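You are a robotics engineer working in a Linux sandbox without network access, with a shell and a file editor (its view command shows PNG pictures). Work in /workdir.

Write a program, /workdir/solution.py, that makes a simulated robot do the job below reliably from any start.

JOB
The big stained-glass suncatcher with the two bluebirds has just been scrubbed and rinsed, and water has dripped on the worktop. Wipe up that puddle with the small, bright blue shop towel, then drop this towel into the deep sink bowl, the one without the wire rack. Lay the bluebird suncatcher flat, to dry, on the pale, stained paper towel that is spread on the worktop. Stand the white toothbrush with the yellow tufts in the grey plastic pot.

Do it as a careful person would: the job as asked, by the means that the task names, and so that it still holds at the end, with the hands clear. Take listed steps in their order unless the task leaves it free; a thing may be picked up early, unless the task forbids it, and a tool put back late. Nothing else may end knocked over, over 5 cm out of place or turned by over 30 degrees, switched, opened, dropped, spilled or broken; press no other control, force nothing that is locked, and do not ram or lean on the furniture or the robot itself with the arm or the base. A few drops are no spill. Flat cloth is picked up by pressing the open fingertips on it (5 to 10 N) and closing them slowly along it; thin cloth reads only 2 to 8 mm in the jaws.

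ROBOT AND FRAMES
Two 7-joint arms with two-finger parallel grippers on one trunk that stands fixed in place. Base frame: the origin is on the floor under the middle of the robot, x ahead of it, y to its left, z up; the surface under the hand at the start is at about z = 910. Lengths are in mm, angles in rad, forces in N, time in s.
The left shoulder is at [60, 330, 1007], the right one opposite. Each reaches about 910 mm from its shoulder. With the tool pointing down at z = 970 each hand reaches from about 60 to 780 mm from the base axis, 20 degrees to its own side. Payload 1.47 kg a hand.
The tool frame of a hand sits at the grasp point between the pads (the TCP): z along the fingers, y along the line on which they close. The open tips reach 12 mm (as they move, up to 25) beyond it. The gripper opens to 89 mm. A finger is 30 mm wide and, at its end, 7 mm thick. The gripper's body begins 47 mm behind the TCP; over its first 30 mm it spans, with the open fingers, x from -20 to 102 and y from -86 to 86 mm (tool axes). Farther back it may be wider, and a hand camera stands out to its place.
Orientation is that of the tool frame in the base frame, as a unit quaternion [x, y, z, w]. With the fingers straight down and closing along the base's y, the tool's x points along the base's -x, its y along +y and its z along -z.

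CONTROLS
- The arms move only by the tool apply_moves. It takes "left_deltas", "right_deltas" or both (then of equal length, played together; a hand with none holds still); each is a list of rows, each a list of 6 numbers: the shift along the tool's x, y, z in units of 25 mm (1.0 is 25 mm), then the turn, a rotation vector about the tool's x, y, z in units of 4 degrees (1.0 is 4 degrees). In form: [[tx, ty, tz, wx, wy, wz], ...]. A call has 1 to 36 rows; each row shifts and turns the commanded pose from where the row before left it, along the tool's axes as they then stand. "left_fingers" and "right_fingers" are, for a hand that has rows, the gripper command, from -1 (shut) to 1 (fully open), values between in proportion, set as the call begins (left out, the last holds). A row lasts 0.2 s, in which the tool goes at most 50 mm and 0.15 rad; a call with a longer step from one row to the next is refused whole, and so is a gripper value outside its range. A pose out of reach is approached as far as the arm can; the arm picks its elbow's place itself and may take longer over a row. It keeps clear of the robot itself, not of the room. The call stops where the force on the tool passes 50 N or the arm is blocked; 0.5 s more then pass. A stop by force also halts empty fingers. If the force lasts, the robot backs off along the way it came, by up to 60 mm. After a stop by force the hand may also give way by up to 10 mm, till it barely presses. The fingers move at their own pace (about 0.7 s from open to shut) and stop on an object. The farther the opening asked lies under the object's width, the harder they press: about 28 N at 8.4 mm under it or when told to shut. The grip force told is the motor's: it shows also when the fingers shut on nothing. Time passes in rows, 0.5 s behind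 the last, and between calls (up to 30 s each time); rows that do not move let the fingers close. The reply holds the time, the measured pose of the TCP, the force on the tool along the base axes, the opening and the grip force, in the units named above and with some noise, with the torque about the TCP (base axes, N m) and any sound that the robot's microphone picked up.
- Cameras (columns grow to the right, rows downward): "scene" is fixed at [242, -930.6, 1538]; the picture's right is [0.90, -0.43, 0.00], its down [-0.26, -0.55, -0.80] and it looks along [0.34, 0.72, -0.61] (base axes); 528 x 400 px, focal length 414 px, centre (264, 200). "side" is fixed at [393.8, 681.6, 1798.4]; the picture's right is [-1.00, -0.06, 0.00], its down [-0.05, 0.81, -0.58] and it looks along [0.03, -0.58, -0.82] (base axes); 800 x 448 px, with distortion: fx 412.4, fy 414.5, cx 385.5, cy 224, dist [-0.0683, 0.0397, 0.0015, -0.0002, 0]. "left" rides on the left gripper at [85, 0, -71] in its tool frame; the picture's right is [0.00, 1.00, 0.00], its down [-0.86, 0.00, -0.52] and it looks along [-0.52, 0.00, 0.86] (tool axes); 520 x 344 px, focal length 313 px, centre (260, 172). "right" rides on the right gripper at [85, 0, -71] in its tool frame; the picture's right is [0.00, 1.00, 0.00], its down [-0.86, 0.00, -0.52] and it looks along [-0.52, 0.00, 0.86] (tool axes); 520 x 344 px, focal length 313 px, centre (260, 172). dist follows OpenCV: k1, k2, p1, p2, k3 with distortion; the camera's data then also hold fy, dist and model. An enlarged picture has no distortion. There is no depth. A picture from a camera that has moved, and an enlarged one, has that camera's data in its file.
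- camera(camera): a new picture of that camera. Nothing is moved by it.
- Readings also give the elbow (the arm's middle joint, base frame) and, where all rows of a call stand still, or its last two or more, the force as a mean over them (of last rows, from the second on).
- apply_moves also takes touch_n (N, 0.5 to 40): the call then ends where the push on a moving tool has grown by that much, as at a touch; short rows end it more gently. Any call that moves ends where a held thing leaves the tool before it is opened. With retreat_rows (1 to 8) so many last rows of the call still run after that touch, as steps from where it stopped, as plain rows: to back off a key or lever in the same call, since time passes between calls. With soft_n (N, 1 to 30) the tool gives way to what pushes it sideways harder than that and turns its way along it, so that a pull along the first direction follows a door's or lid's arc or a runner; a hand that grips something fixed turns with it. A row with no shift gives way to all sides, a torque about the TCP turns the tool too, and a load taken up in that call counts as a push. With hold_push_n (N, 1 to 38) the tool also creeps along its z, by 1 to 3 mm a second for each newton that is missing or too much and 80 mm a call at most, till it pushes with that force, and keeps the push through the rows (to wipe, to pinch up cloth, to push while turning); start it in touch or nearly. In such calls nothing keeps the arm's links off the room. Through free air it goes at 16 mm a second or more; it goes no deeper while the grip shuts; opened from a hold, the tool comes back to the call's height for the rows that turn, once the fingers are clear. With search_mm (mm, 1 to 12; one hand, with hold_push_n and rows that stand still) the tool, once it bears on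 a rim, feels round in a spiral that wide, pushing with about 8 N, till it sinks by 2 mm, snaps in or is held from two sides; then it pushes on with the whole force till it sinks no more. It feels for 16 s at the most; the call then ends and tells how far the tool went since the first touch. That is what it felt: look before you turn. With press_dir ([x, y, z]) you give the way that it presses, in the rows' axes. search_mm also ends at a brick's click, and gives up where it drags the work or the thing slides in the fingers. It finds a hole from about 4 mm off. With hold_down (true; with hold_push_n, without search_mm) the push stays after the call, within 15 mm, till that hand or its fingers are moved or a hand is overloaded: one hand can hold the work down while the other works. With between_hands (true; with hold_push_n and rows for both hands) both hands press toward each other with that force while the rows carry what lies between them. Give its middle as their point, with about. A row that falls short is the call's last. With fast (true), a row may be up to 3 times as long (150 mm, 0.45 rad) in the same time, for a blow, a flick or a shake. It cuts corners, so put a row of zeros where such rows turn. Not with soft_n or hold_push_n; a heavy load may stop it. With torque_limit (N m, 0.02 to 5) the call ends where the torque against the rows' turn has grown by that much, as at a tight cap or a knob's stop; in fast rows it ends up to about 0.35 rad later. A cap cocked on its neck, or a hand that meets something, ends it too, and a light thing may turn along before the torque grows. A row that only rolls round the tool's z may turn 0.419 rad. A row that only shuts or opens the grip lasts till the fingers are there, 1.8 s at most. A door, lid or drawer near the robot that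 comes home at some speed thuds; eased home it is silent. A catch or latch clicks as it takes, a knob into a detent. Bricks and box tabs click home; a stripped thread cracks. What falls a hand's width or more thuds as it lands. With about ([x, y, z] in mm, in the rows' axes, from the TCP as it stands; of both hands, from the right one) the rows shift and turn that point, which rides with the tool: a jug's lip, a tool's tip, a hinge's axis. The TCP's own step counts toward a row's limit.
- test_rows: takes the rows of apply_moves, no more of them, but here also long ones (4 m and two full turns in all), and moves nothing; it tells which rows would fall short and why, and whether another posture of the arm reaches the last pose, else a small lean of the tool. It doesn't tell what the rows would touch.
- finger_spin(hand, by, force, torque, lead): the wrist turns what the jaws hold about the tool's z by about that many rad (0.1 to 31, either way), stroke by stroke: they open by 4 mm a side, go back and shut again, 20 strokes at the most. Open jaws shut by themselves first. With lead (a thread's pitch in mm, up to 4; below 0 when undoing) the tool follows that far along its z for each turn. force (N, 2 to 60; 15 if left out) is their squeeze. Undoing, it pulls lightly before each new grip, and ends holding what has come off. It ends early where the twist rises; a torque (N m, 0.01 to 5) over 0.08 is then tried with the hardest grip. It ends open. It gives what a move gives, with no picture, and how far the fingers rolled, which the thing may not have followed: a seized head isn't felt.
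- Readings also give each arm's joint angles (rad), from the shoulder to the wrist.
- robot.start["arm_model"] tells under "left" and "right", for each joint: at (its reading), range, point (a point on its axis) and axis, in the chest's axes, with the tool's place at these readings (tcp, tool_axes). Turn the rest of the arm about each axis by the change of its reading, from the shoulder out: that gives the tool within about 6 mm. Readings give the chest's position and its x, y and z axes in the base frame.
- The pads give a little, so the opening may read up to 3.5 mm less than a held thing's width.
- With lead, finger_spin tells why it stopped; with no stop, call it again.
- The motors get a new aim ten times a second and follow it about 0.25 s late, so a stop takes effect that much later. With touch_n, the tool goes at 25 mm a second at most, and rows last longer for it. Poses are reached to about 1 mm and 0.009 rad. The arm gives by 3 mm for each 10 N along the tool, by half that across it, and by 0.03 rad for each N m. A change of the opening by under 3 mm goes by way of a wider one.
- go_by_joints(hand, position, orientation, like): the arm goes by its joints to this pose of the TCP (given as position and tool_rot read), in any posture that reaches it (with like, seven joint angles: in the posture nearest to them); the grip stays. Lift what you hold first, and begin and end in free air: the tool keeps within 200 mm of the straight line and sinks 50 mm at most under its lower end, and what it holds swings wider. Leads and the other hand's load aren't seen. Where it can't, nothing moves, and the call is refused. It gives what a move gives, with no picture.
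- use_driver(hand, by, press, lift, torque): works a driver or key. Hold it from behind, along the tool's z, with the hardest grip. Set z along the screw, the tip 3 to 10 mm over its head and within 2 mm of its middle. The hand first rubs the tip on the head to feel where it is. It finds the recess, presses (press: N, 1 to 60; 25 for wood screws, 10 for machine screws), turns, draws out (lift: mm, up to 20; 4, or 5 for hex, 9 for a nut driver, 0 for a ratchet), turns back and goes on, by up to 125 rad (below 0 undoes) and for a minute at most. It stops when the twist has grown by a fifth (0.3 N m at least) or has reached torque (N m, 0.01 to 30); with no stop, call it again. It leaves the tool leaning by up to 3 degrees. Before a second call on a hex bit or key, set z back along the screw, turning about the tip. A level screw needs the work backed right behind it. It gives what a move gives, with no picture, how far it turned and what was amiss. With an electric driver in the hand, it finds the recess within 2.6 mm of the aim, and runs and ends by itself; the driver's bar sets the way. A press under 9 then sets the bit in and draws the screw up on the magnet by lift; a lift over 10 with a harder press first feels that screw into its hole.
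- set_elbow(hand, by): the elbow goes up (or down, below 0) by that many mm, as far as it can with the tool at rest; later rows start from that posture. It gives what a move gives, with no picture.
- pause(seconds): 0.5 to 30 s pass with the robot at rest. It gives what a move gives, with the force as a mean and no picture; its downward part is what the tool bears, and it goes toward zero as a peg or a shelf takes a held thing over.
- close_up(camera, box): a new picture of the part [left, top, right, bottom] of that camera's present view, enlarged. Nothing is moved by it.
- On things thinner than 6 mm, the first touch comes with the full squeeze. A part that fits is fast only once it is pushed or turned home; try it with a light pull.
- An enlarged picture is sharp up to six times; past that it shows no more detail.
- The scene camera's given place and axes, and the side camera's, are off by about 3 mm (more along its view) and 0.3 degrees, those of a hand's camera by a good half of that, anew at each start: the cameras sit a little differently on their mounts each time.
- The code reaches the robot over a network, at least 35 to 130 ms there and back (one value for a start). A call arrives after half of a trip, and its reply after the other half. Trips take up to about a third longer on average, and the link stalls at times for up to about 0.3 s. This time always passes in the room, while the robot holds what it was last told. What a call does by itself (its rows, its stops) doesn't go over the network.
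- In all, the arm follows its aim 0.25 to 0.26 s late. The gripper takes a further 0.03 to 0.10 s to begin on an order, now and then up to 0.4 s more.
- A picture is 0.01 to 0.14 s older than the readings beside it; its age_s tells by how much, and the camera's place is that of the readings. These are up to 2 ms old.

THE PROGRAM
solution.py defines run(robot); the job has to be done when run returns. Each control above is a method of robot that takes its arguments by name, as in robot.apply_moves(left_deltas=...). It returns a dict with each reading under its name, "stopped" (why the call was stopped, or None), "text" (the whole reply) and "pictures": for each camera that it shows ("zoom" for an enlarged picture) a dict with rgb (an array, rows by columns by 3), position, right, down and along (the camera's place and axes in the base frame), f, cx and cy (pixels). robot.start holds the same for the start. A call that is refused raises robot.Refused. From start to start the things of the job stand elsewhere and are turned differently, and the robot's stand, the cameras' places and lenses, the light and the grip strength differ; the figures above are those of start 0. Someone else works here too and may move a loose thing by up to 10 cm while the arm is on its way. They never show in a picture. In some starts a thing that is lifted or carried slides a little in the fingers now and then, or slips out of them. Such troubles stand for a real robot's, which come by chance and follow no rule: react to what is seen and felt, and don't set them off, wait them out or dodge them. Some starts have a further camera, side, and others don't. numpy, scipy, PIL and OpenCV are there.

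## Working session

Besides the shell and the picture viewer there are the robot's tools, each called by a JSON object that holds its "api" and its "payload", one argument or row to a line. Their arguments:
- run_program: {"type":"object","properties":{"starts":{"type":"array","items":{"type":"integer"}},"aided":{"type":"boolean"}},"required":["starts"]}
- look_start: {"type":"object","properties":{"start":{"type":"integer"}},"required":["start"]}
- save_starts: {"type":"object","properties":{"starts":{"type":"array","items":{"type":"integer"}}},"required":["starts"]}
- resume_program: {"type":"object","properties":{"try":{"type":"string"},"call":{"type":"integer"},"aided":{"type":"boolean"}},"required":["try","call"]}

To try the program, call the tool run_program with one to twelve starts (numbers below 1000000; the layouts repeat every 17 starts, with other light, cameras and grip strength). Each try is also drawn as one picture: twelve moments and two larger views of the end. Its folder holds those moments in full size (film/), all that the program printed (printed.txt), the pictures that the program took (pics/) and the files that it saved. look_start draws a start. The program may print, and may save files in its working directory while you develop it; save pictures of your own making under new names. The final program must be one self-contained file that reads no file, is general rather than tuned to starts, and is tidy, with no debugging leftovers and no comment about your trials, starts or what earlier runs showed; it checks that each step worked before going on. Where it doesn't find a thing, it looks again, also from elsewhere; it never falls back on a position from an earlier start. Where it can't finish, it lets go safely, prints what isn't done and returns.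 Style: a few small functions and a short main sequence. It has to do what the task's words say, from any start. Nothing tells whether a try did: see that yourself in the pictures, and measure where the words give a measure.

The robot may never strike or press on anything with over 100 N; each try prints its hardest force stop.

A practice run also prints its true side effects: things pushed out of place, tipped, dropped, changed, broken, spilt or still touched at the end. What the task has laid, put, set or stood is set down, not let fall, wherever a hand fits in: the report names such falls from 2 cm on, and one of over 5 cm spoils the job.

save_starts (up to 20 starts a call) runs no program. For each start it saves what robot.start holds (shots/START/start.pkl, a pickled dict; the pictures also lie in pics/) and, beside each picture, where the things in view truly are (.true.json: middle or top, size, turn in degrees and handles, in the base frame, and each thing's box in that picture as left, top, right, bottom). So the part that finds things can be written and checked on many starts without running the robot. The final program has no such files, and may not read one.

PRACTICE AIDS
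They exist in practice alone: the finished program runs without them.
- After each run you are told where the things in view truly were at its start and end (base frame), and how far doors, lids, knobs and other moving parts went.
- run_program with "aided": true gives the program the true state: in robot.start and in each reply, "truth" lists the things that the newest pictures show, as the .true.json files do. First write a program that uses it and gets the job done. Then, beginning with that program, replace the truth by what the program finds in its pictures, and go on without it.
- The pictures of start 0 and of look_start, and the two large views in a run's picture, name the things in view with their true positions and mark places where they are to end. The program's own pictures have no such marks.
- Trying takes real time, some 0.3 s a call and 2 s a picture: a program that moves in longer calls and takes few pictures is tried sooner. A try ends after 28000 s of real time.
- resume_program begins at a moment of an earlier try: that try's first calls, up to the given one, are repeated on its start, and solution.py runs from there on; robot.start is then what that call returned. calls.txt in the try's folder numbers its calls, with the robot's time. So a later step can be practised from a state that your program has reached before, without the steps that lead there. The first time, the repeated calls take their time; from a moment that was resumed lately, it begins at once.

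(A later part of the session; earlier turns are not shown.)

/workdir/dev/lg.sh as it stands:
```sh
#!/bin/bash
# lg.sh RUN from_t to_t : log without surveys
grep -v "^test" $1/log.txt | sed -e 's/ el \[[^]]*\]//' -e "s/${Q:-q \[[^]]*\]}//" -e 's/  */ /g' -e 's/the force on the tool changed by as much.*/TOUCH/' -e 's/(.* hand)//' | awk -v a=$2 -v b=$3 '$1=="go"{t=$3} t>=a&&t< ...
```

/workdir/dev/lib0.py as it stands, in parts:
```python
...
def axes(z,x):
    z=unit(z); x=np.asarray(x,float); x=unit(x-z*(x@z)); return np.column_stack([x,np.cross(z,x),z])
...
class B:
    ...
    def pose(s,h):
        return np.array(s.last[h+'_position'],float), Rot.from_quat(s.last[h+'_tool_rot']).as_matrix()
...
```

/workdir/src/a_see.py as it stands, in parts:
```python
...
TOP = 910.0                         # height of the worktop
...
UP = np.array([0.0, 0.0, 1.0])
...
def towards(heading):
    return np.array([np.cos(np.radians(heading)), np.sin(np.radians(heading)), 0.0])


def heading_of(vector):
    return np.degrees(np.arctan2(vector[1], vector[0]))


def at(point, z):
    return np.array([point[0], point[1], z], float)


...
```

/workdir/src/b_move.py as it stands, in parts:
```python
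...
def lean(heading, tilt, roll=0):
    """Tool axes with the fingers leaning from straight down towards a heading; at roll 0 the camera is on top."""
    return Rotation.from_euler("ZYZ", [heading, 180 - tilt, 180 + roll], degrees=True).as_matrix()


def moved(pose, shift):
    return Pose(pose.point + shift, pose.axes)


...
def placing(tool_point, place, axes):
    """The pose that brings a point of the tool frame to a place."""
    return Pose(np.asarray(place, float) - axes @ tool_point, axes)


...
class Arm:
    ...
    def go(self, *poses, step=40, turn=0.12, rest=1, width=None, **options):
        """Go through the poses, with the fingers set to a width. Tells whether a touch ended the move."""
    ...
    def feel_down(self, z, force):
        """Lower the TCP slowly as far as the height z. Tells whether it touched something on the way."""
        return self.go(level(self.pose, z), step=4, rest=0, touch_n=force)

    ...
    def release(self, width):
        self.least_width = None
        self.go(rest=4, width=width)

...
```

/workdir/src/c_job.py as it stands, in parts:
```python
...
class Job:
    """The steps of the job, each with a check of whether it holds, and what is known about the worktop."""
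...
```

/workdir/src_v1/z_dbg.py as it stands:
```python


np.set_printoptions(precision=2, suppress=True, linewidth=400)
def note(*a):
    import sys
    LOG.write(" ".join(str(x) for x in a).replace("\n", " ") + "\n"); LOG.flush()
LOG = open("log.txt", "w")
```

```bash
cd /workdir && cat src/b_move.py
```

```text
# ---------------------------------------------------------------- moving

CAMERA = np.array([85.0, 0.0, -71.0])       # the hand camera's place in the tool frame
CAMERA_TILT = 31                            # with the fingers leaning this much, it looks straight down
TIP = np.array([-15.0, 0.0, 24.0])          # the corner of the nearly shut fingertips that is lowest when they lean
HAND = np.array([*product((-15, 15), (-45, 0, 45), (20, -15)),
                 *product((-20, 10, 40, 70, 105), np.linspace(-86, 86, 7), (-47, -95)),
                 *product((-50, 0, 50), (-50, 0, 50), (-140, -190, -240, -290))])
POSTURE = [-0.1, -0.8, 0.2, 2.1, 0.1, 1.25, 0.1]    # joint angles that leave the wrist room to turn either way
OPEN = 89.0


def lean(heading, tilt, roll=0):
    """Tool axes with the fingers leaning from straight down towards a heading; at roll 0 the camera is on top."""
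    return Rotation.from_euler("ZYZ", [heading, 180 - tilt, 180 + roll], degrees=True).as_matrix()


def moved(pose, shift):
    return Pose(pose.point + shift, pose.axes)


def level(pose, z):
    return Pose(at(pose.point, z), pose.axes)


def placing(tool_point, place, axes):
    """The pose that brings a point of the tool frame to a place."""
    return Pose(np.asarray(place, float) - axes @ tool_point, axes)


def looking_at(point, heading, tilt, height=240):
    """The pose from which the hand camera has the point in the middle of its picture."""
    eye = point + height * (UP - np.tan(np.radians(tilt - CAMERA_TILT)) * towards(heading))
    return placing(CAMERA, eye, lean(heading, tilt))


def clearance(points, cylinders):
    """The least distance from any of the points to any upright cylinder (x, y, radius, bottom, top)."""
    gaps = [np.hypot(np.maximum(norm(points[:, :2] - (x, y)) - radius, 0),
                     points[:, 2] - np.clip(points[:, 2], bottom, top)).min()
            for x, y, radius, bottom, top in cylinders]
    return min(gaps, default=np.inf)


def turn_between(start, end):
    return Rotation.from_matrix(start.axes.T @ end.axes).as_rotvec()


def path(poses, step, turn):
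    """Poses on the straight ways from each of the given ones to the next, at most step mm and turn rad apart."""
    way = [poses[0]]
    for start, end in zip(poses, poses[1:]):
        shift, spin = end.point - start.point, turn_between(start, end)
        count = int(np.ceil(max(norm(shift) / step, norm(spin) / turn, 1e-6)))
        way += [Pose(start.point + share * shift, start.axes @ Rotation.from_rotvec(share * spin).as_matrix())
                for share in np.arange(1, count + 1) / count]
    return way


def rows_along(way):
    return [np.append((end.point - start.point) @ start.axes / 25, np.degrees(turn_between(start, end)) / 4).tolist()
            for start, end in zip(way, way[1:])]


class Arm:
    """One arm with its gripper and camera. It keeps the commanded pose, from which all rows start."""

    def __init__(self, robot, name):
        self.robot, self.name, self.side = robot, name, 1 if name == "left" else -1
        self.shoulder = np.array([60.0, 330.0 * self.side, 1007.0])
        self.home = Pose(np.array([360.0, 450.0 * self.side, TOP + 340]), lean(0, CAMERA_TILT))
        self.reply, self.gain, self.least_width = robot.start, 1.0, None
        self.pose = self.measured()

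    def reading(self, name):
        return self.reply[f"{self.name}_{name}"]

    def measured(self):
        return Pose(np.array(self.reading("position"), float), Rotation.from_quat(self.reading("tool_rot")).as_matrix())

    def tips_height(self):
        """How far the shut fingertips are above the worktop."""
        return (self.pose.point + self.pose.axes @ TIP)[2] - TOP

    def heading_to(self, point):
        return heading_of(point[:2] - self.shoulder[:2])

    def within_reach(self, pose):
        """A quick estimate: the last joint is 247 mm behind the TCP, and the one before it 76 mm to its side."""
        to_shoulder = (self.shoulder - pose.point) @ pose.axes + (0, 0, 247)
        return np.hypot(norm(to_shoulder[:2]) - 76, to_shoulder[2]) < 640

    def can(self, poses, obstacles):
        """Whether the hand can go through the poses from where it is, clear of the obstacles."""
        if not all(self.within_reach(pose) for pose in poses):
            return False
        swept = np.vstack([HAND @ pose.axes.T + pose.point for pose in path([self.pose, *poses], 40, 0.3)[1:]])
        if clearance(swept, obstacles) < 12:
            return False
        try:
            reply = self.robot.test_rows(**{f"{self.name}_deltas": rows_along(path([self.pose, *poses], 300, 1.0))})
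        except self.robot.Refused:
            return False
        note("test", self.name, poses[-1].point, poses[-1].axes[:, 2], reply["text"][:300])
        return "every row is in reach" in reply["text"]

    def go(self, *poses, step=40, turn=0.12, rest=1, width=None, **options):
        """Go through the poses, with the fingers set to a width. Tells whether a touch ended the move."""
        way = path([self.pose, *poses], step, turn)
        rows, goal = rows_along(way) + [[0.0] * 6] * rest, way[-1]
        if width is not None:
            options[f"{self.name}_fingers"] = 2 * width / OPEN - 1
        for first in range(0, len(rows), 36):
            self.reply = self.robot.apply_moves(**{f"{self.name}_deltas": rows[first:first + 36]}, **options)
            if self.reply["stopped"]:
                break
        stopped, now = self.reply["stopped"], self.measured()
        on_course = norm(turn_between(now, goal)) < 0.05
        arrived = on_course and not stopped and "hold_push_n" not in options and norm(now.point - goal.point) < 8
        self.pose = goal if arrived else Pose(now.point, goal.axes if on_course else now.axes)
        note_go(self, goal, now)
        if self.least_width and (self.reading("width") < self.least_width or "left the tool" in (stopped or "")):
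            self.least_width = None
            raise Trouble("the thing slipped out of the fingers")
        if stopped and "touch_n" not in options:
            raise Trouble(stopped)
        return bool(stopped)

    def rise(self, height, **options):
        self.go(moved(self.pose, height * UP), **options)

    def feel_down(self, z, force):
        """Lower the TCP slowly as far as the height z. Tells whether it touched something on the way."""
        return self.go(level(self.pose, z), step=4, rest=0, touch_n=force)

    def press(self, *poses, force, **options):
        """Move while pressing down on the worktop."""
        return self.go(*poses, hold_push_n=force, press_dir=(-UP @ self.pose.axes).tolist(), **options)

    def hold(self, least, most):
        """Check that the shut fingers have a thing of such a width, and watch over it from now on."""
        if not least < self.reading("width") < most:
            raise Trouble(f"the fingers shut to {self.reading('width')} mm")
        self.least_width = least

    def release(self, width):
        self.least_width = None
        self.go(rest=4, width=width)

    def swing_to(self, pose, **options):
        """Go to a pose in free air by the joints. Tells whether the arm could."""
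        try:
            self.reply = self.robot.go_by_joints(hand=self.name, position=pose.point.tolist(), **options,
                                                 orientation=Rotation.from_matrix(pose.axes).as_quat().tolist())
        except self.robot.Refused:
            note("refused")
            return False
        self.pose = self.measured() if self.reply["stopped"] else pose
        return not self.reply["stopped"]

    def park(self):
        """Leave upwards, and wait high up at the side with the fingers open."""
        if self.pose.point[2] < TOP + 200:
            self.go(level(self.pose, TOP + 200), step=25, rest=0)
        self.go(Pose(self.home.point, self.pose.axes), width=OPEN, rest=0)
        if not self.swing_to(self.home, like=POSTURE):
            self.go(self.home)

    def look(self, pose=None):
        if pose:
            self.go(pose, rest=2)
        view = View(self.robot.camera(camera=self.name)["pictures"][self.name], self.gain)
        self.gain = view.gain
        return view


def first_possible(plans, obstacles):
    """The first of the plans, each an arm with its poses, that can be carried out."""
    for arm, poses in plans:
        if arm.can(poses, obstacles):
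            return arm, poses
    raise Trouble("there is no way to reach it")


def found(thing, name):
    if thing is None:
        raise Trouble(f"{name} is not to be seen")
    return thing
```

```bash
cd /workdir && cat src/c_job.py; cat final.sh build.sh
```

```text
# ---------------------------------------------------------------- plans

def towel_pinches(arms, scene, towel):
    """Ways to look at the towel and then to pinch it: near by and over the bare worktop, or else in its middle."""
    for arm in sorted(arms, key=lambda arm: norm(arm.shoulder[:2] - towel.centre)):
        heading = arm.heading_to(towel.centre)
        line = towel.centre + np.outer(np.arange(-70, 11, 2), towards(heading)[:2])
        depth = depth_in(towel.outline, line)
        spots = line[depth >= min(34, depth.max())]
        spot = next((spot for spot in spots if scene.bare_under(spot, heading)), spots.mean(0))
        for tilt in (42, 48, 25):
            pinch = Pose(at(spot, TOP + 25), lean(heading, tilt))
            yield arm, [looking_at(at(towel.centre, TOP), heading, tilt + 6), moved(pinch, 45 * UP), pinch]


def wiping_strokes(arm, scene, water):
    """Ways to wipe: strokes side by side over the water and a little beyond, clear of the things around it."""
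    middle, ways = water.mean(0), []
    for heading in (0, -30, 30, -60, 60, -90, 90):
        along, across = laid(water - middle, np.zeros(2), -heading).T
        half = max(np.ptp(across) / 2 - 10, 0)
        lanes = (across.min() + across.max()) / 2 + np.linspace(-half, half, 1 + int(np.ceil(half / 10)))
        ends = laid([(u, v) for v in lanes for u in (along.min() - 16, along.max() + 32)], middle, heading)
        room = scene.room_at(np.linspace(ends[::2], ends[1::2], 20).reshape(-1, 2))
        if room > 10:
            ways.append((min(room, 24), [placing(TIP, at(end, TOP + 2), lean(heading, 25)) for end in ends]))
    for _, ends in sorted(ways, key=lambda pair: -pair[0]):
        yield arm, [moved(ends[0], 140 * UP), *ends]


def suncatcher_places(scene):
    """Ways for the suncatcher to lie, best first: central and well on the paper, with room all round."""
    middle, start = scene.paper.mean(0), scene.suncatcher
    on_paper = inside(scene.paper, scene.points)
    free = scene.bare | ndimage.maximum_filter(on_paper | inside(scene.glass, scene.points), 13)
    room = 2 * ndimage.distance_transform_edt(closed(free, 3) & ~inside(scene.sink, scene.points))
    mesh = grid(0, 8, BODY, 200)
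    body = mesh[inside(OUTLINE, mesh)][:, :2]

    def clear_by(*lyings):
        points = np.vstack([laid(body, *lying) for lying in lyings])
        return clearance(np.column_stack([points, np.full(len(points), TOP)]), scene.tall_things())

    places = []
    for turn, dx, dy in product(range(-180, 180, 15), range(-36, 37, 12), range(-36, 37, 12)):
        place = Lying(laid(np.negative(BODY), middle + (dx, dy), start.heading + turn), start.heading + turn)
        cells = np.transpose((laid(body, *place) - scene.points[0, 0, :2]) / 2)
        gap = min(ndimage.map_coordinates(room, cells, order=0).min(), clear_by(place))
        share = ndimage.map_coordinates(on_paper, cells, order=0).mean()
        if gap > 6:
            places.append((share - np.hypot(dx, dy) / 400 - abs(turn) / 1800 - max(30 - gap, 0) / 60, place))
    for _, place in sorted(places, key=lambda pair: -pair[0])[:150]:
        if clear_by(*carried(start, place, 16)[3:]) > 10:
            yield place


def carried(start, end, steps):
    """How a flat thing lies on its way. It is turned only once it has left its place, which may be over the sink."""
    return [Lying(start.point[:2] + share * (end.point[:2] - start.point[:2]),
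                  start.heading + max(4 * share - 1, 0) / 3 * (end.heading - start.heading))
            for share in np.linspace(0, 1, steps + 1)]


def suncatcher_moves(arms, scene):
    """Ways to look at the suncatcher, grip it across the branch and carry it, level, to a place on the paper."""
    start = scene.suncatcher
    for place, tilt, arm, side in product(list(suncatcher_places(scene)), (12, 25, 35), arms, (-90, 90)):
        way = [Pose(at(laid((2, 0), *lying), TOP + 55), lean(lying.heading + side, tilt))
               for lying in carried(start, place, 4)]
        look = looking_at(start.point, start.heading + side, CAMERA_TILT)
        yield arm, [look, way[0], moved(way[0], -30 * UP), *way, moved(way[-1], -30 * UP)]


def brush_grips(arms, brush, pot):
    """Ways to look at the brush and then to grip its neck, with the fingers leaning towards the handle."""
    neck = brush.point + 48 * towards(brush.heading)
    arms = sorted(arms, key=lambda arm: norm(arm.shoulder - pot))
    for tilt, arm in product((40, 30), arms):
        grip = placing(TIP, neck, lean(brush.heading, tilt))
        if any(arm.within_reach(poses[-1]) for _, poses in brush_insertions(arm, pot, grip, brush)):
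            look = looking_at(neck + 20 * towards(brush.heading), brush.heading, tilt)
            yield arm, [look, moved(grip, 30 * UP), grip]


def brush_insertions(arm, pot, grip, brush):
    """Ways to hang the gripped brush over the pot, lower it in and lean it a little away from the hand."""
    foot = (brush.point + BRUSH_LENGTH * towards(brush.heading) + 6 * UP - grip.point) @ grip.axes
    tilt = 90 - np.degrees(np.arccos(-grip.axes[2, 2]))
    for turn in (0, -30, 30, -60, 60, -90, 90):
        heading = arm.heading_to(pot) + turn
        upright, leaning = lean(heading, tilt, 180), lean(heading, tilt - 10, 180)
        yield arm, [placing(foot, pot + 50 * UP, upright), placing(foot, pot - 45 * UP, upright),
                    placing(foot, at(pot + 6 * towards(heading), TOP + 22), leaning)]


# ---------------------------------------------------------------- the job

class Job:
    """The steps of the job, each with a check of whether it holds, and what is known about the worktop."""

    def __init__(self, robot):
        self.arms, self.refused = [Arm(robot, "right"), Arm(robot, "left")], robot.Refused
        self.scene, self.bowl, self.spill, self.water = Scene([]), None, None, None

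    def nearest_arm(self, point):
        return min(self.arms, key=lambda arm: norm(arm.shoulder[:2] - point[:2]))

    def other_arm(self, arm):
        return self.arms[arm is self.arms[0]]

    def survey(self, attempt=0):
        """Look over the whole worktop from high up; with each attempt, from somewhat different places."""
        shift = 35 * towards(120 * attempt) * min(attempt, 1)
        views = []
        for arm in self.arms:
            arm.park()
        for arm in self.arms:
            for x, y, tilt in ((330, 430, 31), (330, 150, 31), (440, 50, 42),
                               (470, 150, 55), (440, 320, 42), (470, 450, 55)):
                views.append(arm.look(placing(CAMERA, shift + (x, y * arm.side, TOP + 480), lean(0, tilt))))
            arm.go(arm.home)
        self.scene = Scene(views)
        note_scene(self.scene)

    def look_round(self, arm, point):
        """Three pictures of a point from different sides, so that glare falls on different places in them."""
        poses = [looking_at(point, arm.heading_to(point) + turn, tilt, 310)
                 for tilt, turn in ((52, -25), (52, 25), (36, 0), (20, 0), (62, 0))]
        views = [arm.look(pose) for pose in islice((p for p in poses if arm.can([p], self.scene.tall_things())), 3)]
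        arm.go(arm.home)
        return views

    def shows(self, check, place):
        """Whether the survey, or else a closer look round the place, passes a check."""
        return place is not None and (check(self.scene.views, place)
                                      or check(self.look_round(self.nearest_arm(place), place), place))

    def approach(self, thing, name, find, plans):
        """Plan a grasp, look closely on the way there, and plan again till the thing is seen where it was expected."""
        for _ in range(4):
            arm, poses = first_possible(plans(found(thing, name)), self.scene.tall_things())
            other = self.other_arm(arm)
            if norm(other.pose.point - other.home.point) > 20:
                other.park()
            thing = found(find([arm.look(poses[0])]), name)
            note("CLOSE", name, thing[1:] if isinstance(thing, Blob) else thing)
            chosen, better = first_possible(plans(thing), self.scene.tall_things())
            if chosen is arm and norm(better[1].point - poses[1].point) < 20:
                return arm, better[1:], thing
        raise Trouble(f"{name} does not stay in one place")

    def wipe_and_drop(self):
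        self.bowl = found(find_bowl(self.scene.views, self.scene.sink), "the empty sink bowl")
        if self.spill is None:
            around = found(self.scene.puddle, "the puddle").mean(0)
            self.water = found(self.spot_water(self.nearest_arm(around), around), "the puddle")
            self.spill = self.water.mean(0)
        arm = self.pinch_towel()
        for _ in range(3):
            if self.water is not None:
                self.wipe(arm, self.water)
                self.water = self.spot_water(self.other_arm(arm), self.spill)
        self.drop_towel(arm)

    def worktop_dry(self):
        return self.spill is not None and self.water is None

    def towel_in_bowl(self):
        return self.shows(towel_down_in, self.bowl)

    def spot_water(self, arm, around):
        """Where there is water near a place, if anywhere. The towel may have shifted the brush that lies near."""
        views, points = self.look_round(arm, at(around, TOP)), grid(TOP, 2, around, 150)
        rgb, seen = ground(views, points, 2.5)
        if not seen[60:90, 60:90].all():
            raise Trouble("the place of the puddle is not to be seen")
        self.scene.brush = find_brush(views) or self.scene.brush
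        water = self.scene.water_in(points, rgb, norm(points[..., :2] - around) < 100)
        note("WATER", None if water is None else (water.min(0), water.max(0), len(water) * 4), self.scene.brush)
        return water

    def pinch_towel(self):
        """Press on the towel and pinch it up. Where it lies on something else, only gather its folds."""
        arm, (above, pinch), _ = self.approach(self.scene.towel, "the towel", find_towel,
                                               lambda towel: towel_pinches(self.arms, self.scene, towel))
        heading = heading_of(pinch.axes[:, 2])
        arm.go(above, width=70, rest=2)
        if not arm.feel_down(TOP + 5, 5):
            raise Trouble("the towel does not lie on the worktop")
        if self.scene.bare_under(pinch.point, heading):
            for width in (55, 40, 25, 10, 0):
                arm.press(force=7, width=width, rest=3)
        else:
            arm.rise(6)
            arm.go(width=0, rest=5)
        arm.hold(0.8, 25)
        back = -towards(heading)
        arm.go(moved(arm.pose, 40 * UP + 10 * back), moved(arm.pose, 130 * UP + 60 * back), step=15)
        return arm

    def wipe(self, arm, water):
        """Go over the water twice, and then hold the towel aside. A stroke is left out where something is under it."""
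        _, (above, *ends) = first_possible(wiping_strokes(arm, self.scene, water), self.scene.tall_things())
        arm.go(above, step=25)
        for share, (start, end) in product((0.8, 1), zip(ends[::2], ends[1::2])):
            arm.go(level(arm.pose, TOP + 70), level(start, TOP + 70), moved(start, 12 * UP), step=20)
            if arm.feel_down(TOP + 10, 4) and arm.tips_height() < 7:
                arm.press(moved(arm.pose, share * (end.point - start.point)), force=6, step=5, touch_n=12)
        arm.go(moved(arm.pose, 260 * UP), Pose(at(self.spill + (0, 230 * arm.side), TOP + 290), arm.pose.axes), step=25)

    def drop_towel(self, arm):
        ways = [Pose(at(self.bowl - 25 * towards(heading), SINK_RIM - 55), lean(heading, tilt))
                for tilt in (10, 25, 35) for heading in (0, arm.heading_to(self.bowl))]
        _, (above, low) = first_possible(((arm, [moved(way, 240 * UP), way]) for way in ways), self.scene.tall_things())
        arm.go(above, step=25)
        arm.go(moved(low, 100 * UP), step=15)
        if arm.feel_down(low.point[2], 3) and arm.pose.point[2] > SINK_RIM:
            raise Trouble("something is in the way over the bowl")
        arm.release(OPEN)
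        arm.go(above, step=20)

    def lay_suncatcher(self):
        found(self.scene.paper, "the paper towel")

        def plans(lying):
            self.scene.suncatcher = lying
            return suncatcher_moves(self.arms, self.scene)

        arm, poses, lying = self.approach(self.scene.suncatcher, "the suncatcher", find_suncatcher, plans)
        above, _, _, *way, _ = poses
        self.lift_suncatcher(arm, above, lying)
        arm.go(*[level(pose, arm.pose.point[2]) for pose in way], step=12, turn=0.06)
        if not arm.feel_down(TOP + 10, 6):
            raise Trouble("the worktop is not felt under the suncatcher")
        arm.release(48)
        arm.rise(30, step=6)

    def lift_suncatcher(self, arm, above, lying):
        """Grip the branch, lift it a little, and feel whether the weight hangs where it should."""
        on_sink = self.scene.sink is not None and depth_in(self.scene.sink, [lying.point])[0] > 0
        underside = SINK_RIM - TOP if on_sink else 0
        arm.go(moved(above, 15 * UP), width=49, rest=2)
        arm.go(above, step=6)
        if arm.feel_down(arm.pose.point[2] - arm.tips_height() + underside - 9, 3):
            arm.rise(1)
        arm.go(width=0, rest=5)
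        arm.hold(24, 43)
        arm.rise(25, step=5, rest=3)
        hanging = arm.pose.point + 1000 * np.cross(arm.reading("torque"), UP) / GLASS_WEIGHT
        note("HANG", hanging[:2] - laid(BODY, *lying), arm.reading("torque"))
        if norm(hanging[:2] - laid(BODY, *lying)) > 35:
            raise Trouble("the suncatcher is not held by the middle of its branch")

    def suncatcher_on_paper(self):
        """Whether paper shows all round the middle of the suncatcher."""
        scene = self.scene
        near = norm(scene.points[..., :2] - laid(BODY, *found(scene.suncatcher, "the suncatcher"))) < 90
        note("PALE", scene.pale[near & ~inside(scene.glass, scene.points)].mean())
        return scene.pale[near & ~inside(scene.glass, scene.points)].mean() > 0.68

    def stand_brush(self):
        pot = found(self.scene.pot, "the pot")
        arm, (above, grip), brush = self.approach(self.scene.brush, "the toothbrush", find_brush,
                                                  lambda brush: brush_grips(self.arms, brush, pot))
        arm.go(moved(above, 15 * UP), width=36, rest=2)
        arm.go(moved(grip, 20 * UP), step=6)
        arm.feel_down(grip.point[2] - 8, 3)
        arm.rise(2.5)
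        arm.go(width=0, rest=5)
        arm.hold(3, 8.5)            # only the neck is that thin
        grip = arm.measured()
        arm.rise(30, step=8, rest=0)
        arm.rise(150, step=25)
        try:
            self.put_in_pot(arm, grip, brush)
        except Trouble:
            if arm.least_width:     # take it back, to be laid down where it was
                arm.go(level(arm.pose, TOP + 270), step=15)
                arm.go(moved(grip, 220 * UP), moved(grip, 30 * UP), step=25, turn=0.09)
            raise

    def put_in_pot(self, arm, grip, brush):
        """Lower the brush half way in, see that the pot is still there, and stand the brush on its bottom."""
        pot = self.scene.pot
        _, (above, within, low) = first_possible(brush_insertions(arm, pot, grip, brush), self.scene.tap())
        arm.go(above, step=25, turn=0.09)
        arm.go(moved(above, -15 * UP), step=6)
        if arm.go(within, step=5, touch_n=2.5):
            raise Trouble("the brush met the pot's rim")
        if norm(found(find_pot([arm.look()], grid(POT_RIM, 1.5, pot[:2], 120)), "the pot") - pot) > 15:
            raise Trouble("the pot is no longer at its place")
        arm.go(low, step=8, turn=0.04, touch_n=2.5)
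        if not arm.feel_down(low.point[2] - 30, 2):
            raise Trouble("the bottom of the pot is not felt")
        arm.release(32)
        arm.go(moved(arm.pose, -75 * arm.pose.axes[:, 2]), step=12)

    def brush_in_pot(self):
        return self.shows(handle_in, self.scene.pot)

    def let_go(self):
        """Set down what a hand still holds, right below it, and open the fingers."""
        for arm in self.arms:
            if arm.least_width:
                arm.feel_down(TOP + 10, 3)
            if arm.least_width or arm.tips_height() < 25:
                arm.release(min(arm.reading("width") + 25, OPEN))

    def safely(self, action, *arguments):
        """Do something; if it goes wrong, say so and let go."""
        try:
            return action(*arguments)
        except (Trouble, self.refused) as trouble:
            print(f"{action.__name__}: {trouble}")
            note("TROUBLE", trouble)
            if action != self.let_go:
                self.safely(self.let_go)
            return None

    def see_through(self, do, holds):
        """Work at a step till a new survey shows that it holds. Tells whether it came to that."""
        for attempt in range(5):
            self.safely(do)
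            self.safely(self.survey, attempt)
            if self.safely(holds):
                return True
        return False


def run(robot):
    job = Job(robot)
    steps = {"drop the towel into the sink": (job.wipe_and_drop, job.towel_in_bowl),
             "lay the suncatcher on the paper towel": (job.lay_suncatcher, job.suncatcher_on_paper),
             "stand the toothbrush in the pot": (job.stand_brush, job.brush_in_pot)}
    job.safely(job.survey)
    for do, holds in steps.values():
        job.see_through(do, holds)
    print("Done:" if job.worktop_dry() else "Not done:", "wipe up the puddle")
    for name, (do, holds) in steps.items():
        print("Done:" if job.safely(holds) or job.see_through(do, holds) else "Not done:", name)
#!/bin/bash
# the clean solution.py
cd /workdir; cat src/a_see.py src/b_move.py src/c_job.py | grep -v -E '^\s*note(_go|_scene)?\(' > solution.py
#!/bin/bash
# build.sh [experiment file]: solution.py with logging
cd /workdir; cat src/a_see.py src/b_move.py src/c_job.py src/z_dbg.py $1 > solution.py
```

```bash
cd /workdir && cat dev/e20.py; cat src/z_dbg.py; ls runs | tail -30; tail -90 runs/019_start214/calls.txt | cut -c1-150
```

```text
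def run(robot):
    import time
    job = Job(robot)
    right, arm = job.arms
    right.park(); arm.park()
    brush = Lying(np.array([349., 60., 910.]), 90.)
    for gap in (2.5, 1.0, 3.5, 4.5, 5.5, 2.5):
        neck = brush.point + 48 * towards(brush.heading)
        grip = placing(TIP, neck, lean(brush.heading, 40))
        brush = find_brush([arm.look(moved(grip, 60 * UP))]) or brush
        neck = brush.point + 48 * towards(brush.heading)
        grip = placing(TIP, neck, lean(brush.heading, 40))
        note("GAP", gap, brush, time.time())
        try:
            arm.go(moved(grip, 45 * UP), width=36, rest=2)
            arm.go(moved(grip, 12 * UP), step=8)
            arm.feel_down(grip.point[2] - 8, 3)
            arm.rise(gap)
            arm.go(width=0, rest=5)
            arm.hold(2.5, 16)
            g = arm.pose
            arm.rise(30, step=8, rest=0)
            arm.rise(150, step=25)
            arm.go(moved(arm.pose, -100 * UP), arm.pose, step=45, rest=3)
            arm.go(moved(g, 20 * UP), step=25)
            arm.go(g, step=8)
            arm.release(30)
        except Trouble as t:
            note("TROUBLE", t)
        arm.go(moved(grip, 60 * UP), width=OPEN)


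np.set_printoptions(precision=2, suppress=True, linewidth=400)
LOG = open("log.txt", "w")
def note(*a):
    LOG.write(" ".join(str(x) for x in a).replace("\n", " ") + "\n"); LOG.flush()
LAST = {}
def note_truth(reply):
    T = reply.get("truth") or []
    for t in (T.values() if isinstance(T, dict) else T):
        name = t.get("name", "?")
        if any(k in name for k in ("towel", "bluebird", "brush")) and "drawer" not in name and "fresh" not in name and "centre" in t:
            now = (np.array(t["centre"], float), t.get("yaw", 0) or 0, t.get("tilt"))
            if name not in LAST or norm(now[0] - LAST[name][0]) > 3 or abs(now[1] - LAST[name][1]) > 3:
                note("   truth", name, *now); LAST[name] = now
def note_go(arm, goal, now):
    note("go", arm.name, arm.reply["time"], goal.point, now.point - goal.point, now.axes[:, 2], "F", arm.reading("wrist_force"), "w", arm.reading("width"), "q", np.array(arm.reading("joint angles")), "el", arm.reading("elbow"), arm.reply["stopped"] or "")
    note_truth(arm.reply)
def note_scene(s):
    note("SCENE pot", s.pot, "brush", s.brush and (s.brush.point, s.brush.heading), "sun", s.suncatcher and (s.suncatcher.point, round(s.suncatcher.heading, 1)), "paper", s.paper is not None and s.paper.mean(0), "towel", s.towel and (s.towel.centre, round(s.towel.area)), "puddle", s.puddle is not None and (s.puddle.mean(0), len(s.puddle) * 4))
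010_start24
010_start26
010_start27
010_start28
010_start30
010_start31
010_start33
011_start0
012_start103
012_start104
012_start109
012_start113
012_start116
012_start118
013_start104
014_start109
015_start0
016_start0
017_start0
018_start207
018_start208
018_start209
018_start210
019_start200
019_start202
019_start209
019_start212
019_start213
019_start214
019_start216
132 234.4 s apply_moves
133 236.4 s apply_moves
134 238.2 s apply_moves
135 240.3 s apply_moves
136 247.1 s apply_moves
137 249.4 s apply_moves
138 251.0 s apply_moves
139 252.8 s apply_moves
140 254.5 s apply_moves
141 257.7 s apply_moves
142 261.6 s go_by_joints
143 262.3 s apply_moves
144 263.3 s go_by_joints
145 264.6 s apply_moves
146 264.7 s camera
147 267.1 s apply_moves
148 267.1 s camera
149 269.1 s apply_moves
150 269.1 s camera
151 270.7 s apply_moves
152 270.7 s camera
153 272.7 s apply_moves
154 272.8 s camera
155 274.5 s apply_moves
156 274.6 s camera
157 276.1 s apply_moves
158 277.5 s apply_moves
159 277.5 s camera
160 279.9 s apply_moves
161 279.9 s camera
162 281.9 s apply_moves
163 281.9 s camera
164 283.5 s apply_moves
165 283.6 s camera
166 285.5 s apply_moves
167 285.6 s camera
168 287.3 s apply_moves
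169 287.4 s camera
170 288.9 s apply_moves
171 292.6 s test_rows
172 296.4 s apply_moves
173 296.4 s camera
174 296.6 s test_rows
175 297.9 s apply_moves
176 299.7 s apply_moves
177 301.6 s apply_moves
178 302.6 s apply_moves
179 304.6 s apply_moves
180 305.9 s apply_moves
181 308.1 s apply_moves
182 308.1 s test_rows
183 313.5 s apply_moves
184 314.9 s apply_moves
185 318.8 s apply_moves
186 318.9 s camera
187 321.2 s apply_moves
188 323.1 s apply_moves
189 324.9 s apply_moves
190 327.0 s apply_moves
191 327.8 s apply_moves
192 328.7 s go_by_joints
193 329.5 s apply_moves
194 332.0 s apply_moves
195 335.4 s go_by_joints
196 336.8 s apply_moves
197 336.8 s camera
198 339.2 s apply_moves
199 339.2 s camera
200 341.2 s apply_moves
201 341.3 s camera
202 342.9 s apply_moves
203 342.9 s camera
204 344.9 s apply_moves
205 344.9 s camera
206 346.7 s apply_moves
207 346.7 s camera
208 348.3 s apply_moves
209 349.6 s apply_moves
210 349.7 s camera
211 352.1 s apply_moves
212 352.1 s camera
213 354.1 s apply_moves
214 354.1 s camera
215 355.7 s apply_moves
216 355.8 s camera
217 357.8 s apply_moves
218 357.8 s camera
219 359.6 s apply_moves
220 359.6 s camera
221 361.3 s apply_moves
```

```bash
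cd /workdir && W=230 dev/lg.sh runs/019_start214 288 330 2>/dev/null || cat dev/lg.sh; grep -n "SCENE" runs/019_start214/log.txt | cut -c1-300; ls runs/019_start214
```

```text
go left 288.9 [ 360. 450. 1250.] [-1. -1.6 1.4] [ 0.52 -0. -0.86] F [-0.5, 0.4, 0.4] w 88.6 
SCENE pot [ 732. 300. 1010.] brush (array([349.35, 8.64, 910. ]), np.float64(90.0)) sun (array([621.27, -63.71, 914. ]), np.float64(76.1)) paper [634.9 -5.35] towel (array([ 369.75, -362.84]), 2769) puddle (array([634., 442.]), 19
PALE 0.7852822580645161
go left 296.4 [ 349.35 19.15 1040.97] [ 1.65 0.75 -0.47] [-0. 0.64 -0.76] F [0.3, -1.3, -0.4] w 88.6 
CLOSE the toothbrush Lying(point=array([351.96, 9.29, 910. ]), heading=np.float64(91.0))
go left 297.9 [351.19 53.35 983.03] [ 1.91 1.45 -0.23] [-0.01 0.64 -0.77] F [-0.2, 0.0, -0.3] w 36.0 
go left 299.7 [351.19 53.35 958.03] [ 0.61 0.05 -0.03] [-0.01 0.64 -0.76] F [0.5, 0.8, -0.6] w 36.0 
go left 301.6 [351.19 53.35 930.03] [ 0.31 -0.05 8.37] [-0.01 0.64 -0.76] F [-0.4, 0.4, 0.4] w 36.0 stopped in row 7 : TOUCH
go left 302.6 [351.5 53.3 940.9] [-0.1 0.1 -0.3] [-0.01 0.64 -0.77] F [0.5, -0.8, 0.8] w 36.0 
go left 304.6 [351.5 53.3 940.9] [-0.1 0.1 -0.1] [-0.01 0.64 -0.77] F [-0.4, -0.8, 1.1] w 6.1 
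go left 305.9 [351.5 53.3 970.9] [ 0.2 0.6 -0.7] [-0.01 0.64 -0.77] F [-0.3, -0.4, -0.4] w 6.1 
go left 308.1 [ 351.5 53.3 1120.9] [ 0.5 -0.1 -1.8] [-0.01 0.64 -0.77] F [-0.5, 0.3, 0.4] w 6.1 
go left 313.5 [ 707.24 301.38 1174.89] [-0.24 -0.38 -2.49] [ 0.76 -0.03 -0.65] F [-0.3, -0.9, -0.5] w 6.1 
go left 314.9 [ 707.24 301.38 1159.89] [ 0.46 0.02 -1.99] [ 0.76 -0.03 -0.65] F [-0.5, -0.2, 0.4] w 6.1 
go left 318.8 [ 707.24 301.38 1079.89] [1.06 1.32 0.31] [ 0.76 -0.03 -0.65] F [0.3, 0.2, 0.1] w 6.1 
go left 321.2 [ 733.54 300.21 1049.45] [-0.84 0.49 -0.95] [ 0.64 -0.02 -0.77] F [1.1, -0.7, 0.4] w 6.1 
go left 323.1 [ 733.54 300.21 1019.45] [ 0.46 0.79 13.45] [ 0.64 -0.02 -0.77] F [0.1, -0.3, 1.0] w 6.1 stopped in row 6 : TOUCH
go left 324.9 [ 734. 301. 1032.9] [0. 0. 0.] [ 0.64 -0.02 -0.77] F [0.1, -0.9, 0.2] w 31.9 
go left 327.0 [ 685.89 303.15 1090.4 ] [-1.09 -0.15 -0.7 ] [ 0.64 -0.02 -0.77] F [0.1, -0.9, 0.5] w 31.9 
go right 327.8 [ 360. -450. 1250.] [ 1.9 -0.1 -0.7] [ 0.52 -0. -0.85] F [-0.1, 0.2, -0.3] w 88.8 
go left 329.5 [ 685.89 303.15 1110. ] [-0.59 -0.35 -0.3 ] [ 0.64 -0.02 -0.77] F [-0.3, -0.4, -0.7] w 31.9 
17:SCENE pot [ 732.  300. 1010.] brush (array([350.5 ,   8.64, 910.  ]), np.float64(91.0)) sun (array([ 594.  , -336.54,  923.65]), np.float64(1.8)) paper [635.16  -4.42] towel (array([ 863.19, -116.12]), 21713) puddle (array([360.61, -52.48]), 2840)
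96:SCENE pot [ 732.  300. 1010.] brush (array([349.41,   9.34, 910.  ]), np.float64(90.0)) sun (array([ 594.55, -336.71,  922.98]), np.float64(1.9)) paper [635.2   -4.79] towel (array([ 369.86, -363.89]), 2713) puddle (array([713., 374.]), 224)
128:SCENE pot [ 732.  300. 1010.] brush (array([349.35,   8.64, 910.  ]), np.float64(90.0)) sun (array([621.27, -63.71, 914.  ]), np.float64(76.1)) paper [634.9   -5.35] towel (array([ 369.75, -362.84]), 2769) puddle (array([634., 442.]), 196)
166:SCENE pot [ 732.  300. 1010.] brush (array([912.81, 223.9 , 910.  ]), np.float64(158.0)) sun (array([621.45, -63.2 , 913.29]), np.float64(75.8)) paper [634.55  -5.1 ] towel (array([ 369.  , -361.85]), 2625) puddle (array([634., 442.]), 196)
calls.txt
film
film.png
log.txt
pics
printed.txt
solution.py
```

```bash
cd /workdir && cat > dev/e21.py <<'EOF'
OFFSET, LEAN, WIDTHS = 6, 10, (32,)
def run(robot):
    job = Job(robot)
    arm = job.arms[1]
    pot = np.array([732., 300., 1010.])
    foot = (pot - 45 * UP - np.array([707.24, 301.38, 1079.89])) @ arm.pose.axes
    heading = heading_of(arm.pose.axes[:, 2])
    low = placing(foot, at(pot + OFFSET * towards(heading), TOP + 22), lean(heading, 50 - LEAN, 180))
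    def show(tag):
        r = robot.camera(camera="left")
        T = r.get("truth") or []
        for t in (T.values() if isinstance(T, dict) else T):
            if "brush" in t.get("name", "") or "pot" in t.get("name", ""):
                print(tag, r.get("time"), {k: v for k, v in t.items() if k in ("name", "centre", "tilt", "yaw")})
    arm.go(low, step=8, turn=0.04, touch_n=2.5)
    arm.feel_down(low.point[2] - 30, 2)
    show("down")
    for w in WIDTHS:
        arm.release(w)
        show(w)
    arm.go(moved(arm.pose, -75 * arm.pose.axes[:, 2]), step=12)
    show("back")
    robot.pause(seconds=10)
    show("later")
EOF
./build.sh dev/e21.py
```

```text
(no output)
```

{"api": "resume_program", "payload": {
  "try": "019_start214",
  "call": 186,
  "aided": true
}}

```text
start 214: the program ran to its end; ended at 338 s after 9 calls; force stops 0; side effects: none; picture: runs/020_start214/film.png
truly, at the start (base frame, mm): shop towel middle [861.0, -114.0, 919.0], its own corners [[791.0, -36.0, 916.0], [796.0, -198.0, 922.0], [934.0, -177.0, 937.0], [931.0, -40.0, 925.0]], 82% lying open; deep sink bowl top [525.0, -460.0, 692.0], turned -90.0 degrees; bluebird suncatcher middle [663.0, -332.0, 923.0], turned -88.0 degrees; stained paper towel middle [635.0, -5.0, 911.0], its own corners [[493.0, 105.0, 910.0], [499.0, -122.0, 911.0], [777.0, -115.0, 912.0], [771.0, 112.0, 911.0]], 100% lying open; yellow tufted toothbrush middle [346.0, 90.0, 916.0], turned -91.0 degrees; brush pot top [734.0, 301.0, 914.0], turned 0.0 degrees
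truly, at the end (base frame, mm): shop towel middle [387.0, -447.0, 703.0], its own corners [[356.0, -414.0, 693.0], [322.0, -452.0, 712.0], [404.0, -524.0, 701.0], [399.0, -428.0, 693.0]], 28% lying open; deep sink bowl top [525.0, -460.0, 692.0], turned -90.0 degrees; bluebird suncatcher middle [639.0, 4.0, 913.0], turned -14.0 degrees; stained paper towel middle [635.0, -5.0, 910.0], its own corners [[493.0, 105.0, 910.0], [499.0, -123.0, 911.0], [778.0, -116.0, 910.0], [771.0, 112.0, 910.0]], 100% lying open; yellow tufted toothbrush middle [752.0, 294.0, 982.0], turned 67.0 degrees; brush pot top [734.0, 301.0, 914.0], turned 0.0 degrees; brush pot middle [734.0, 301.0, 960.0], turned 0.0 degrees; star suncatcher middle [697.0, 423.0, 912.0], turned -76.0 degrees; polish dish middle [860.0, 250.0, 933.0], turned -90.0 degrees; patina dish middle [865.0, 355.0, 933.0], turned -90.0 degrees; heart suncatcher middle [543.0, 420.0, 912.0], turned -82.0 degrees; patina bottle cap middle [885.0, 150.0, 1053.0], turned -100.0 degrees; patina bottle middle [885.0, 150.0, 984.0], turned -100.0 degrees; wax tin lid middle [865.0, 465.0, 930.0], turned -90.0 degrees; wax tin middle [865.0, 465.0, 921.0], turned -90.0 degrees; polish bottle cap middle [880.0, 80.0, 1053.0], turned -85.0 degrees
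truly, parts that move: mixer tap spout turns from 0 (shut) to 60 (open) degrees: 0 at the start, 0 to 0 on the way, 0 at the end; tap lever turns from 0 (shut) to 40 (open) degrees: 0 at the start, 0 to 0 on the way, 0 at the end
down None {'name': 'yellow tufted toothbrush', 'centre': [750.0, 295.0, 992.0], 'yaw': -2.0, 'tilt': 9}
down None {'name': 'brush pot', 'yaw': 0.0}
down None {'name': 'brush pot', 'centre': [734.0, 301.0, 960.0], 'yaw': 0.0, 'tilt': 0}
32 None {'name': 'yellow tufted toothbrush', 'centre': [752.0, 294.0, 982.0], 'yaw': 67.0, 'tilt': 29}
32 None {'name': 'brush pot', 'yaw': 0.0}
32 None {'name': 'brush pot', 'centre': [734.0, 301.0, 960.0], 'yaw': 0.0, 'tilt': 0}
back None {'name': 'yellow tufted toothbrush', 'centre': [752.0, 294.0, 982.0], 'yaw': 67.0, 'tilt': 29}
back None {'name': 'brush pot', 'yaw': 0.0}
back None {'name': 'brush pot', 'centre': [734.0, 301.0, 960.0], 'yaw': 0.0, 'tilt': 0}
later None {'name': 'yellow tufted toothbrush', 'centre': [752.0, 294.0, 982.0], 'yaw': 67.0, 'tilt': 29}
later None {'name': 'brush pot', 'yaw': 0.0}
later None {'name': 'brush pot', 'centre': [734.0, 301.0, 960.0], 'yaw': 0.0, 'tilt': 0}
```

```bash
cd /workdir && sed -i 's/^OFFSET, LEAN, WIDTHS = .*/OFFSET, LEAN, WIDTHS = 12, 11, (10, 16, 32)/' dev/e21.py && ./build.sh dev/e21.py && head -1 dev/e21.py
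```

```text
OFFSET, LEAN, WIDTHS = 12, 11, (10, 16, 32)
```

{"api": "resume_program", "payload": {
  "try": "019_start214",
  "call": 186,
  "aided": true
}}

```text
start 214: the program ran to its end; ended at 341 s after 13 calls; force stops 0; side effects: none; picture: runs/021_start214/film.png
truly, at the start (base frame, mm): shop towel middle [861.0, -114.0, 919.0], its own corners [[791.0, -36.0, 916.0], [796.0, -198.0, 922.0], [934.0, -177.0, 937.0], [931.0, -40.0, 925.0]], 82% lying open; deep sink bowl top [525.0, -460.0, 692.0], turned -90.0 degrees; bluebird suncatcher middle [663.0, -332.0, 923.0], turned -88.0 degrees; stained paper towel middle [635.0, -5.0, 911.0], its own corners [[493.0, 105.0, 910.0], [499.0, -122.0, 911.0], [777.0, -115.0, 912.0], [771.0, 112.0, 911.0]], 100% lying open; yellow tufted toothbrush middle [346.0, 90.0, 916.0], turned -91.0 degrees; brush pot top [734.0, 301.0, 914.0], turned 0.0 degrees
truly, at the end (base frame, mm): shop towel middle [387.0, -447.0, 703.0], its own corners [[356.0, -414.0, 693.0], [322.0, -452.0, 712.0], [404.0, -524.0, 701.0], [399.0, -428.0, 693.0]], 28% lying open; deep sink bowl top [525.0, -460.0, 692.0], turned -90.0 degrees; bluebird suncatcher middle [639.0, 4.0, 913.0], turned -14.0 degrees; stained paper towel middle [635.0, -5.0, 910.0], its own corners [[493.0, 105.0, 910.0], [499.0, -123.0, 911.0], [778.0, -116.0, 910.0], [771.0, 112.0, 910.0]], 100% lying open; yellow tufted toothbrush middle [752.0, 298.0, 982.0], turned 92.0 degrees; brush pot top [734.0, 301.0, 914.0], turned 0.0 degrees; brush pot middle [734.0, 301.0, 960.0], turned 0.0 degrees; star suncatcher middle [697.0, 423.0, 912.0], turned -76.0 degrees; polish dish middle [860.0, 250.0, 933.0], turned -90.0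 degrees; patina dish middle [865.0, 355.0, 933.0], turned -90.0 degrees; patina bottle cap middle [885.0, 150.0, 1053.0], turned -100.0 degrees; heart suncatcher middle [543.0, 420.0, 912.0], turned -82.0 degrees; patina bottle middle [885.0, 150.0, 984.0], turned -100.0 degrees; wax tin lid middle [865.0, 465.0, 930.0], turned -90.0 degrees; wax tin middle [865.0, 465.0, 921.0], turned -90.0 degrees; polish bottle cap middle [880.0, 80.0, 1053.0], turned -85.0 degrees
down None {'name': 'yellow tufted toothbrush', 'centre': [758.0, 295.0, 992.0], 'yaw': -2.0, 'tilt': 10}
down None {'name': 'brush pot', 'yaw': 0.0}
down None {'name': 'brush pot', 'centre': [734.0, 301.0, 960.0], 'yaw': 0.0, 'tilt': 0}
10 None {'name': 'yellow tufted toothbrush', 'centre': [752.0, 298.0, 982.0], 'yaw': 92.0, 'tilt': 29}
10 None {'name': 'brush pot', 'yaw': 0.0}
10 None {'name': 'brush pot', 'centre': [734.0, 301.0, 960.0], 'yaw': 0.0, 'tilt': 0}
16 None {'name': 'yellow tufted toothbrush', 'centre': [752.0, 298.0, 982.0], 'yaw': 92.0, 'tilt': 29}
16 None {'name': 'brush pot', 'yaw': 0.0}
16 None {'name': 'brush pot', 'centre': [734.0, 301.0, 960.0], 'yaw': 0.0, 'tilt': 0}
32 None {'name': 'yellow tufted toothbrush', 'centre': [752.0, 298.0, 982.0], 'yaw': 92.0, 'tilt': 29}
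32 None {'name': 'brush pot', 'yaw': 0.0}
32 None {'name': 'brush pot', 'centre': [734.0, 301.0, 960.0], 'yaw': 0.0, 'tilt': 0}
back None {'name': 'yellow tufted toothbrush', 'centre': [752.0, 298.0, 982.0], 'yaw': 92.0, 'tilt': 29}
back None {'name': 'brush pot', 'yaw': 0.0}
back None {'name': 'brush pot', 'centre': [734.0, 301.0, 960.0], 'yaw': 0.0, 'tilt': 0}
later None {'name': 'yellow tufted toothbrush', 'centre': [752.0, 298.0, 982.0], 'yaw': 92.0, 'tilt': 29}
later None {'name': 'brush pot', 'yaw': 0.0}
later None {'name': 'brush pot', 'centre': [734.0, 301.0, 960.0], 'yaw': 0.0, 'tilt': 0}
```

```bash
cd /workdir && ./final.sh && grep -c "note" solution.py; awk 'length>120' solution.py | wc -l; wc -l solution.py; python3 -m pyflakes solution.py 2>&1 | head; python3 -c "import ast;ast.parse(open('solution.py').read())"; cp solution.py dev/final_v1.py
```

```text
0
0
879 solution.py
python3.13: No module named pyflakes
```

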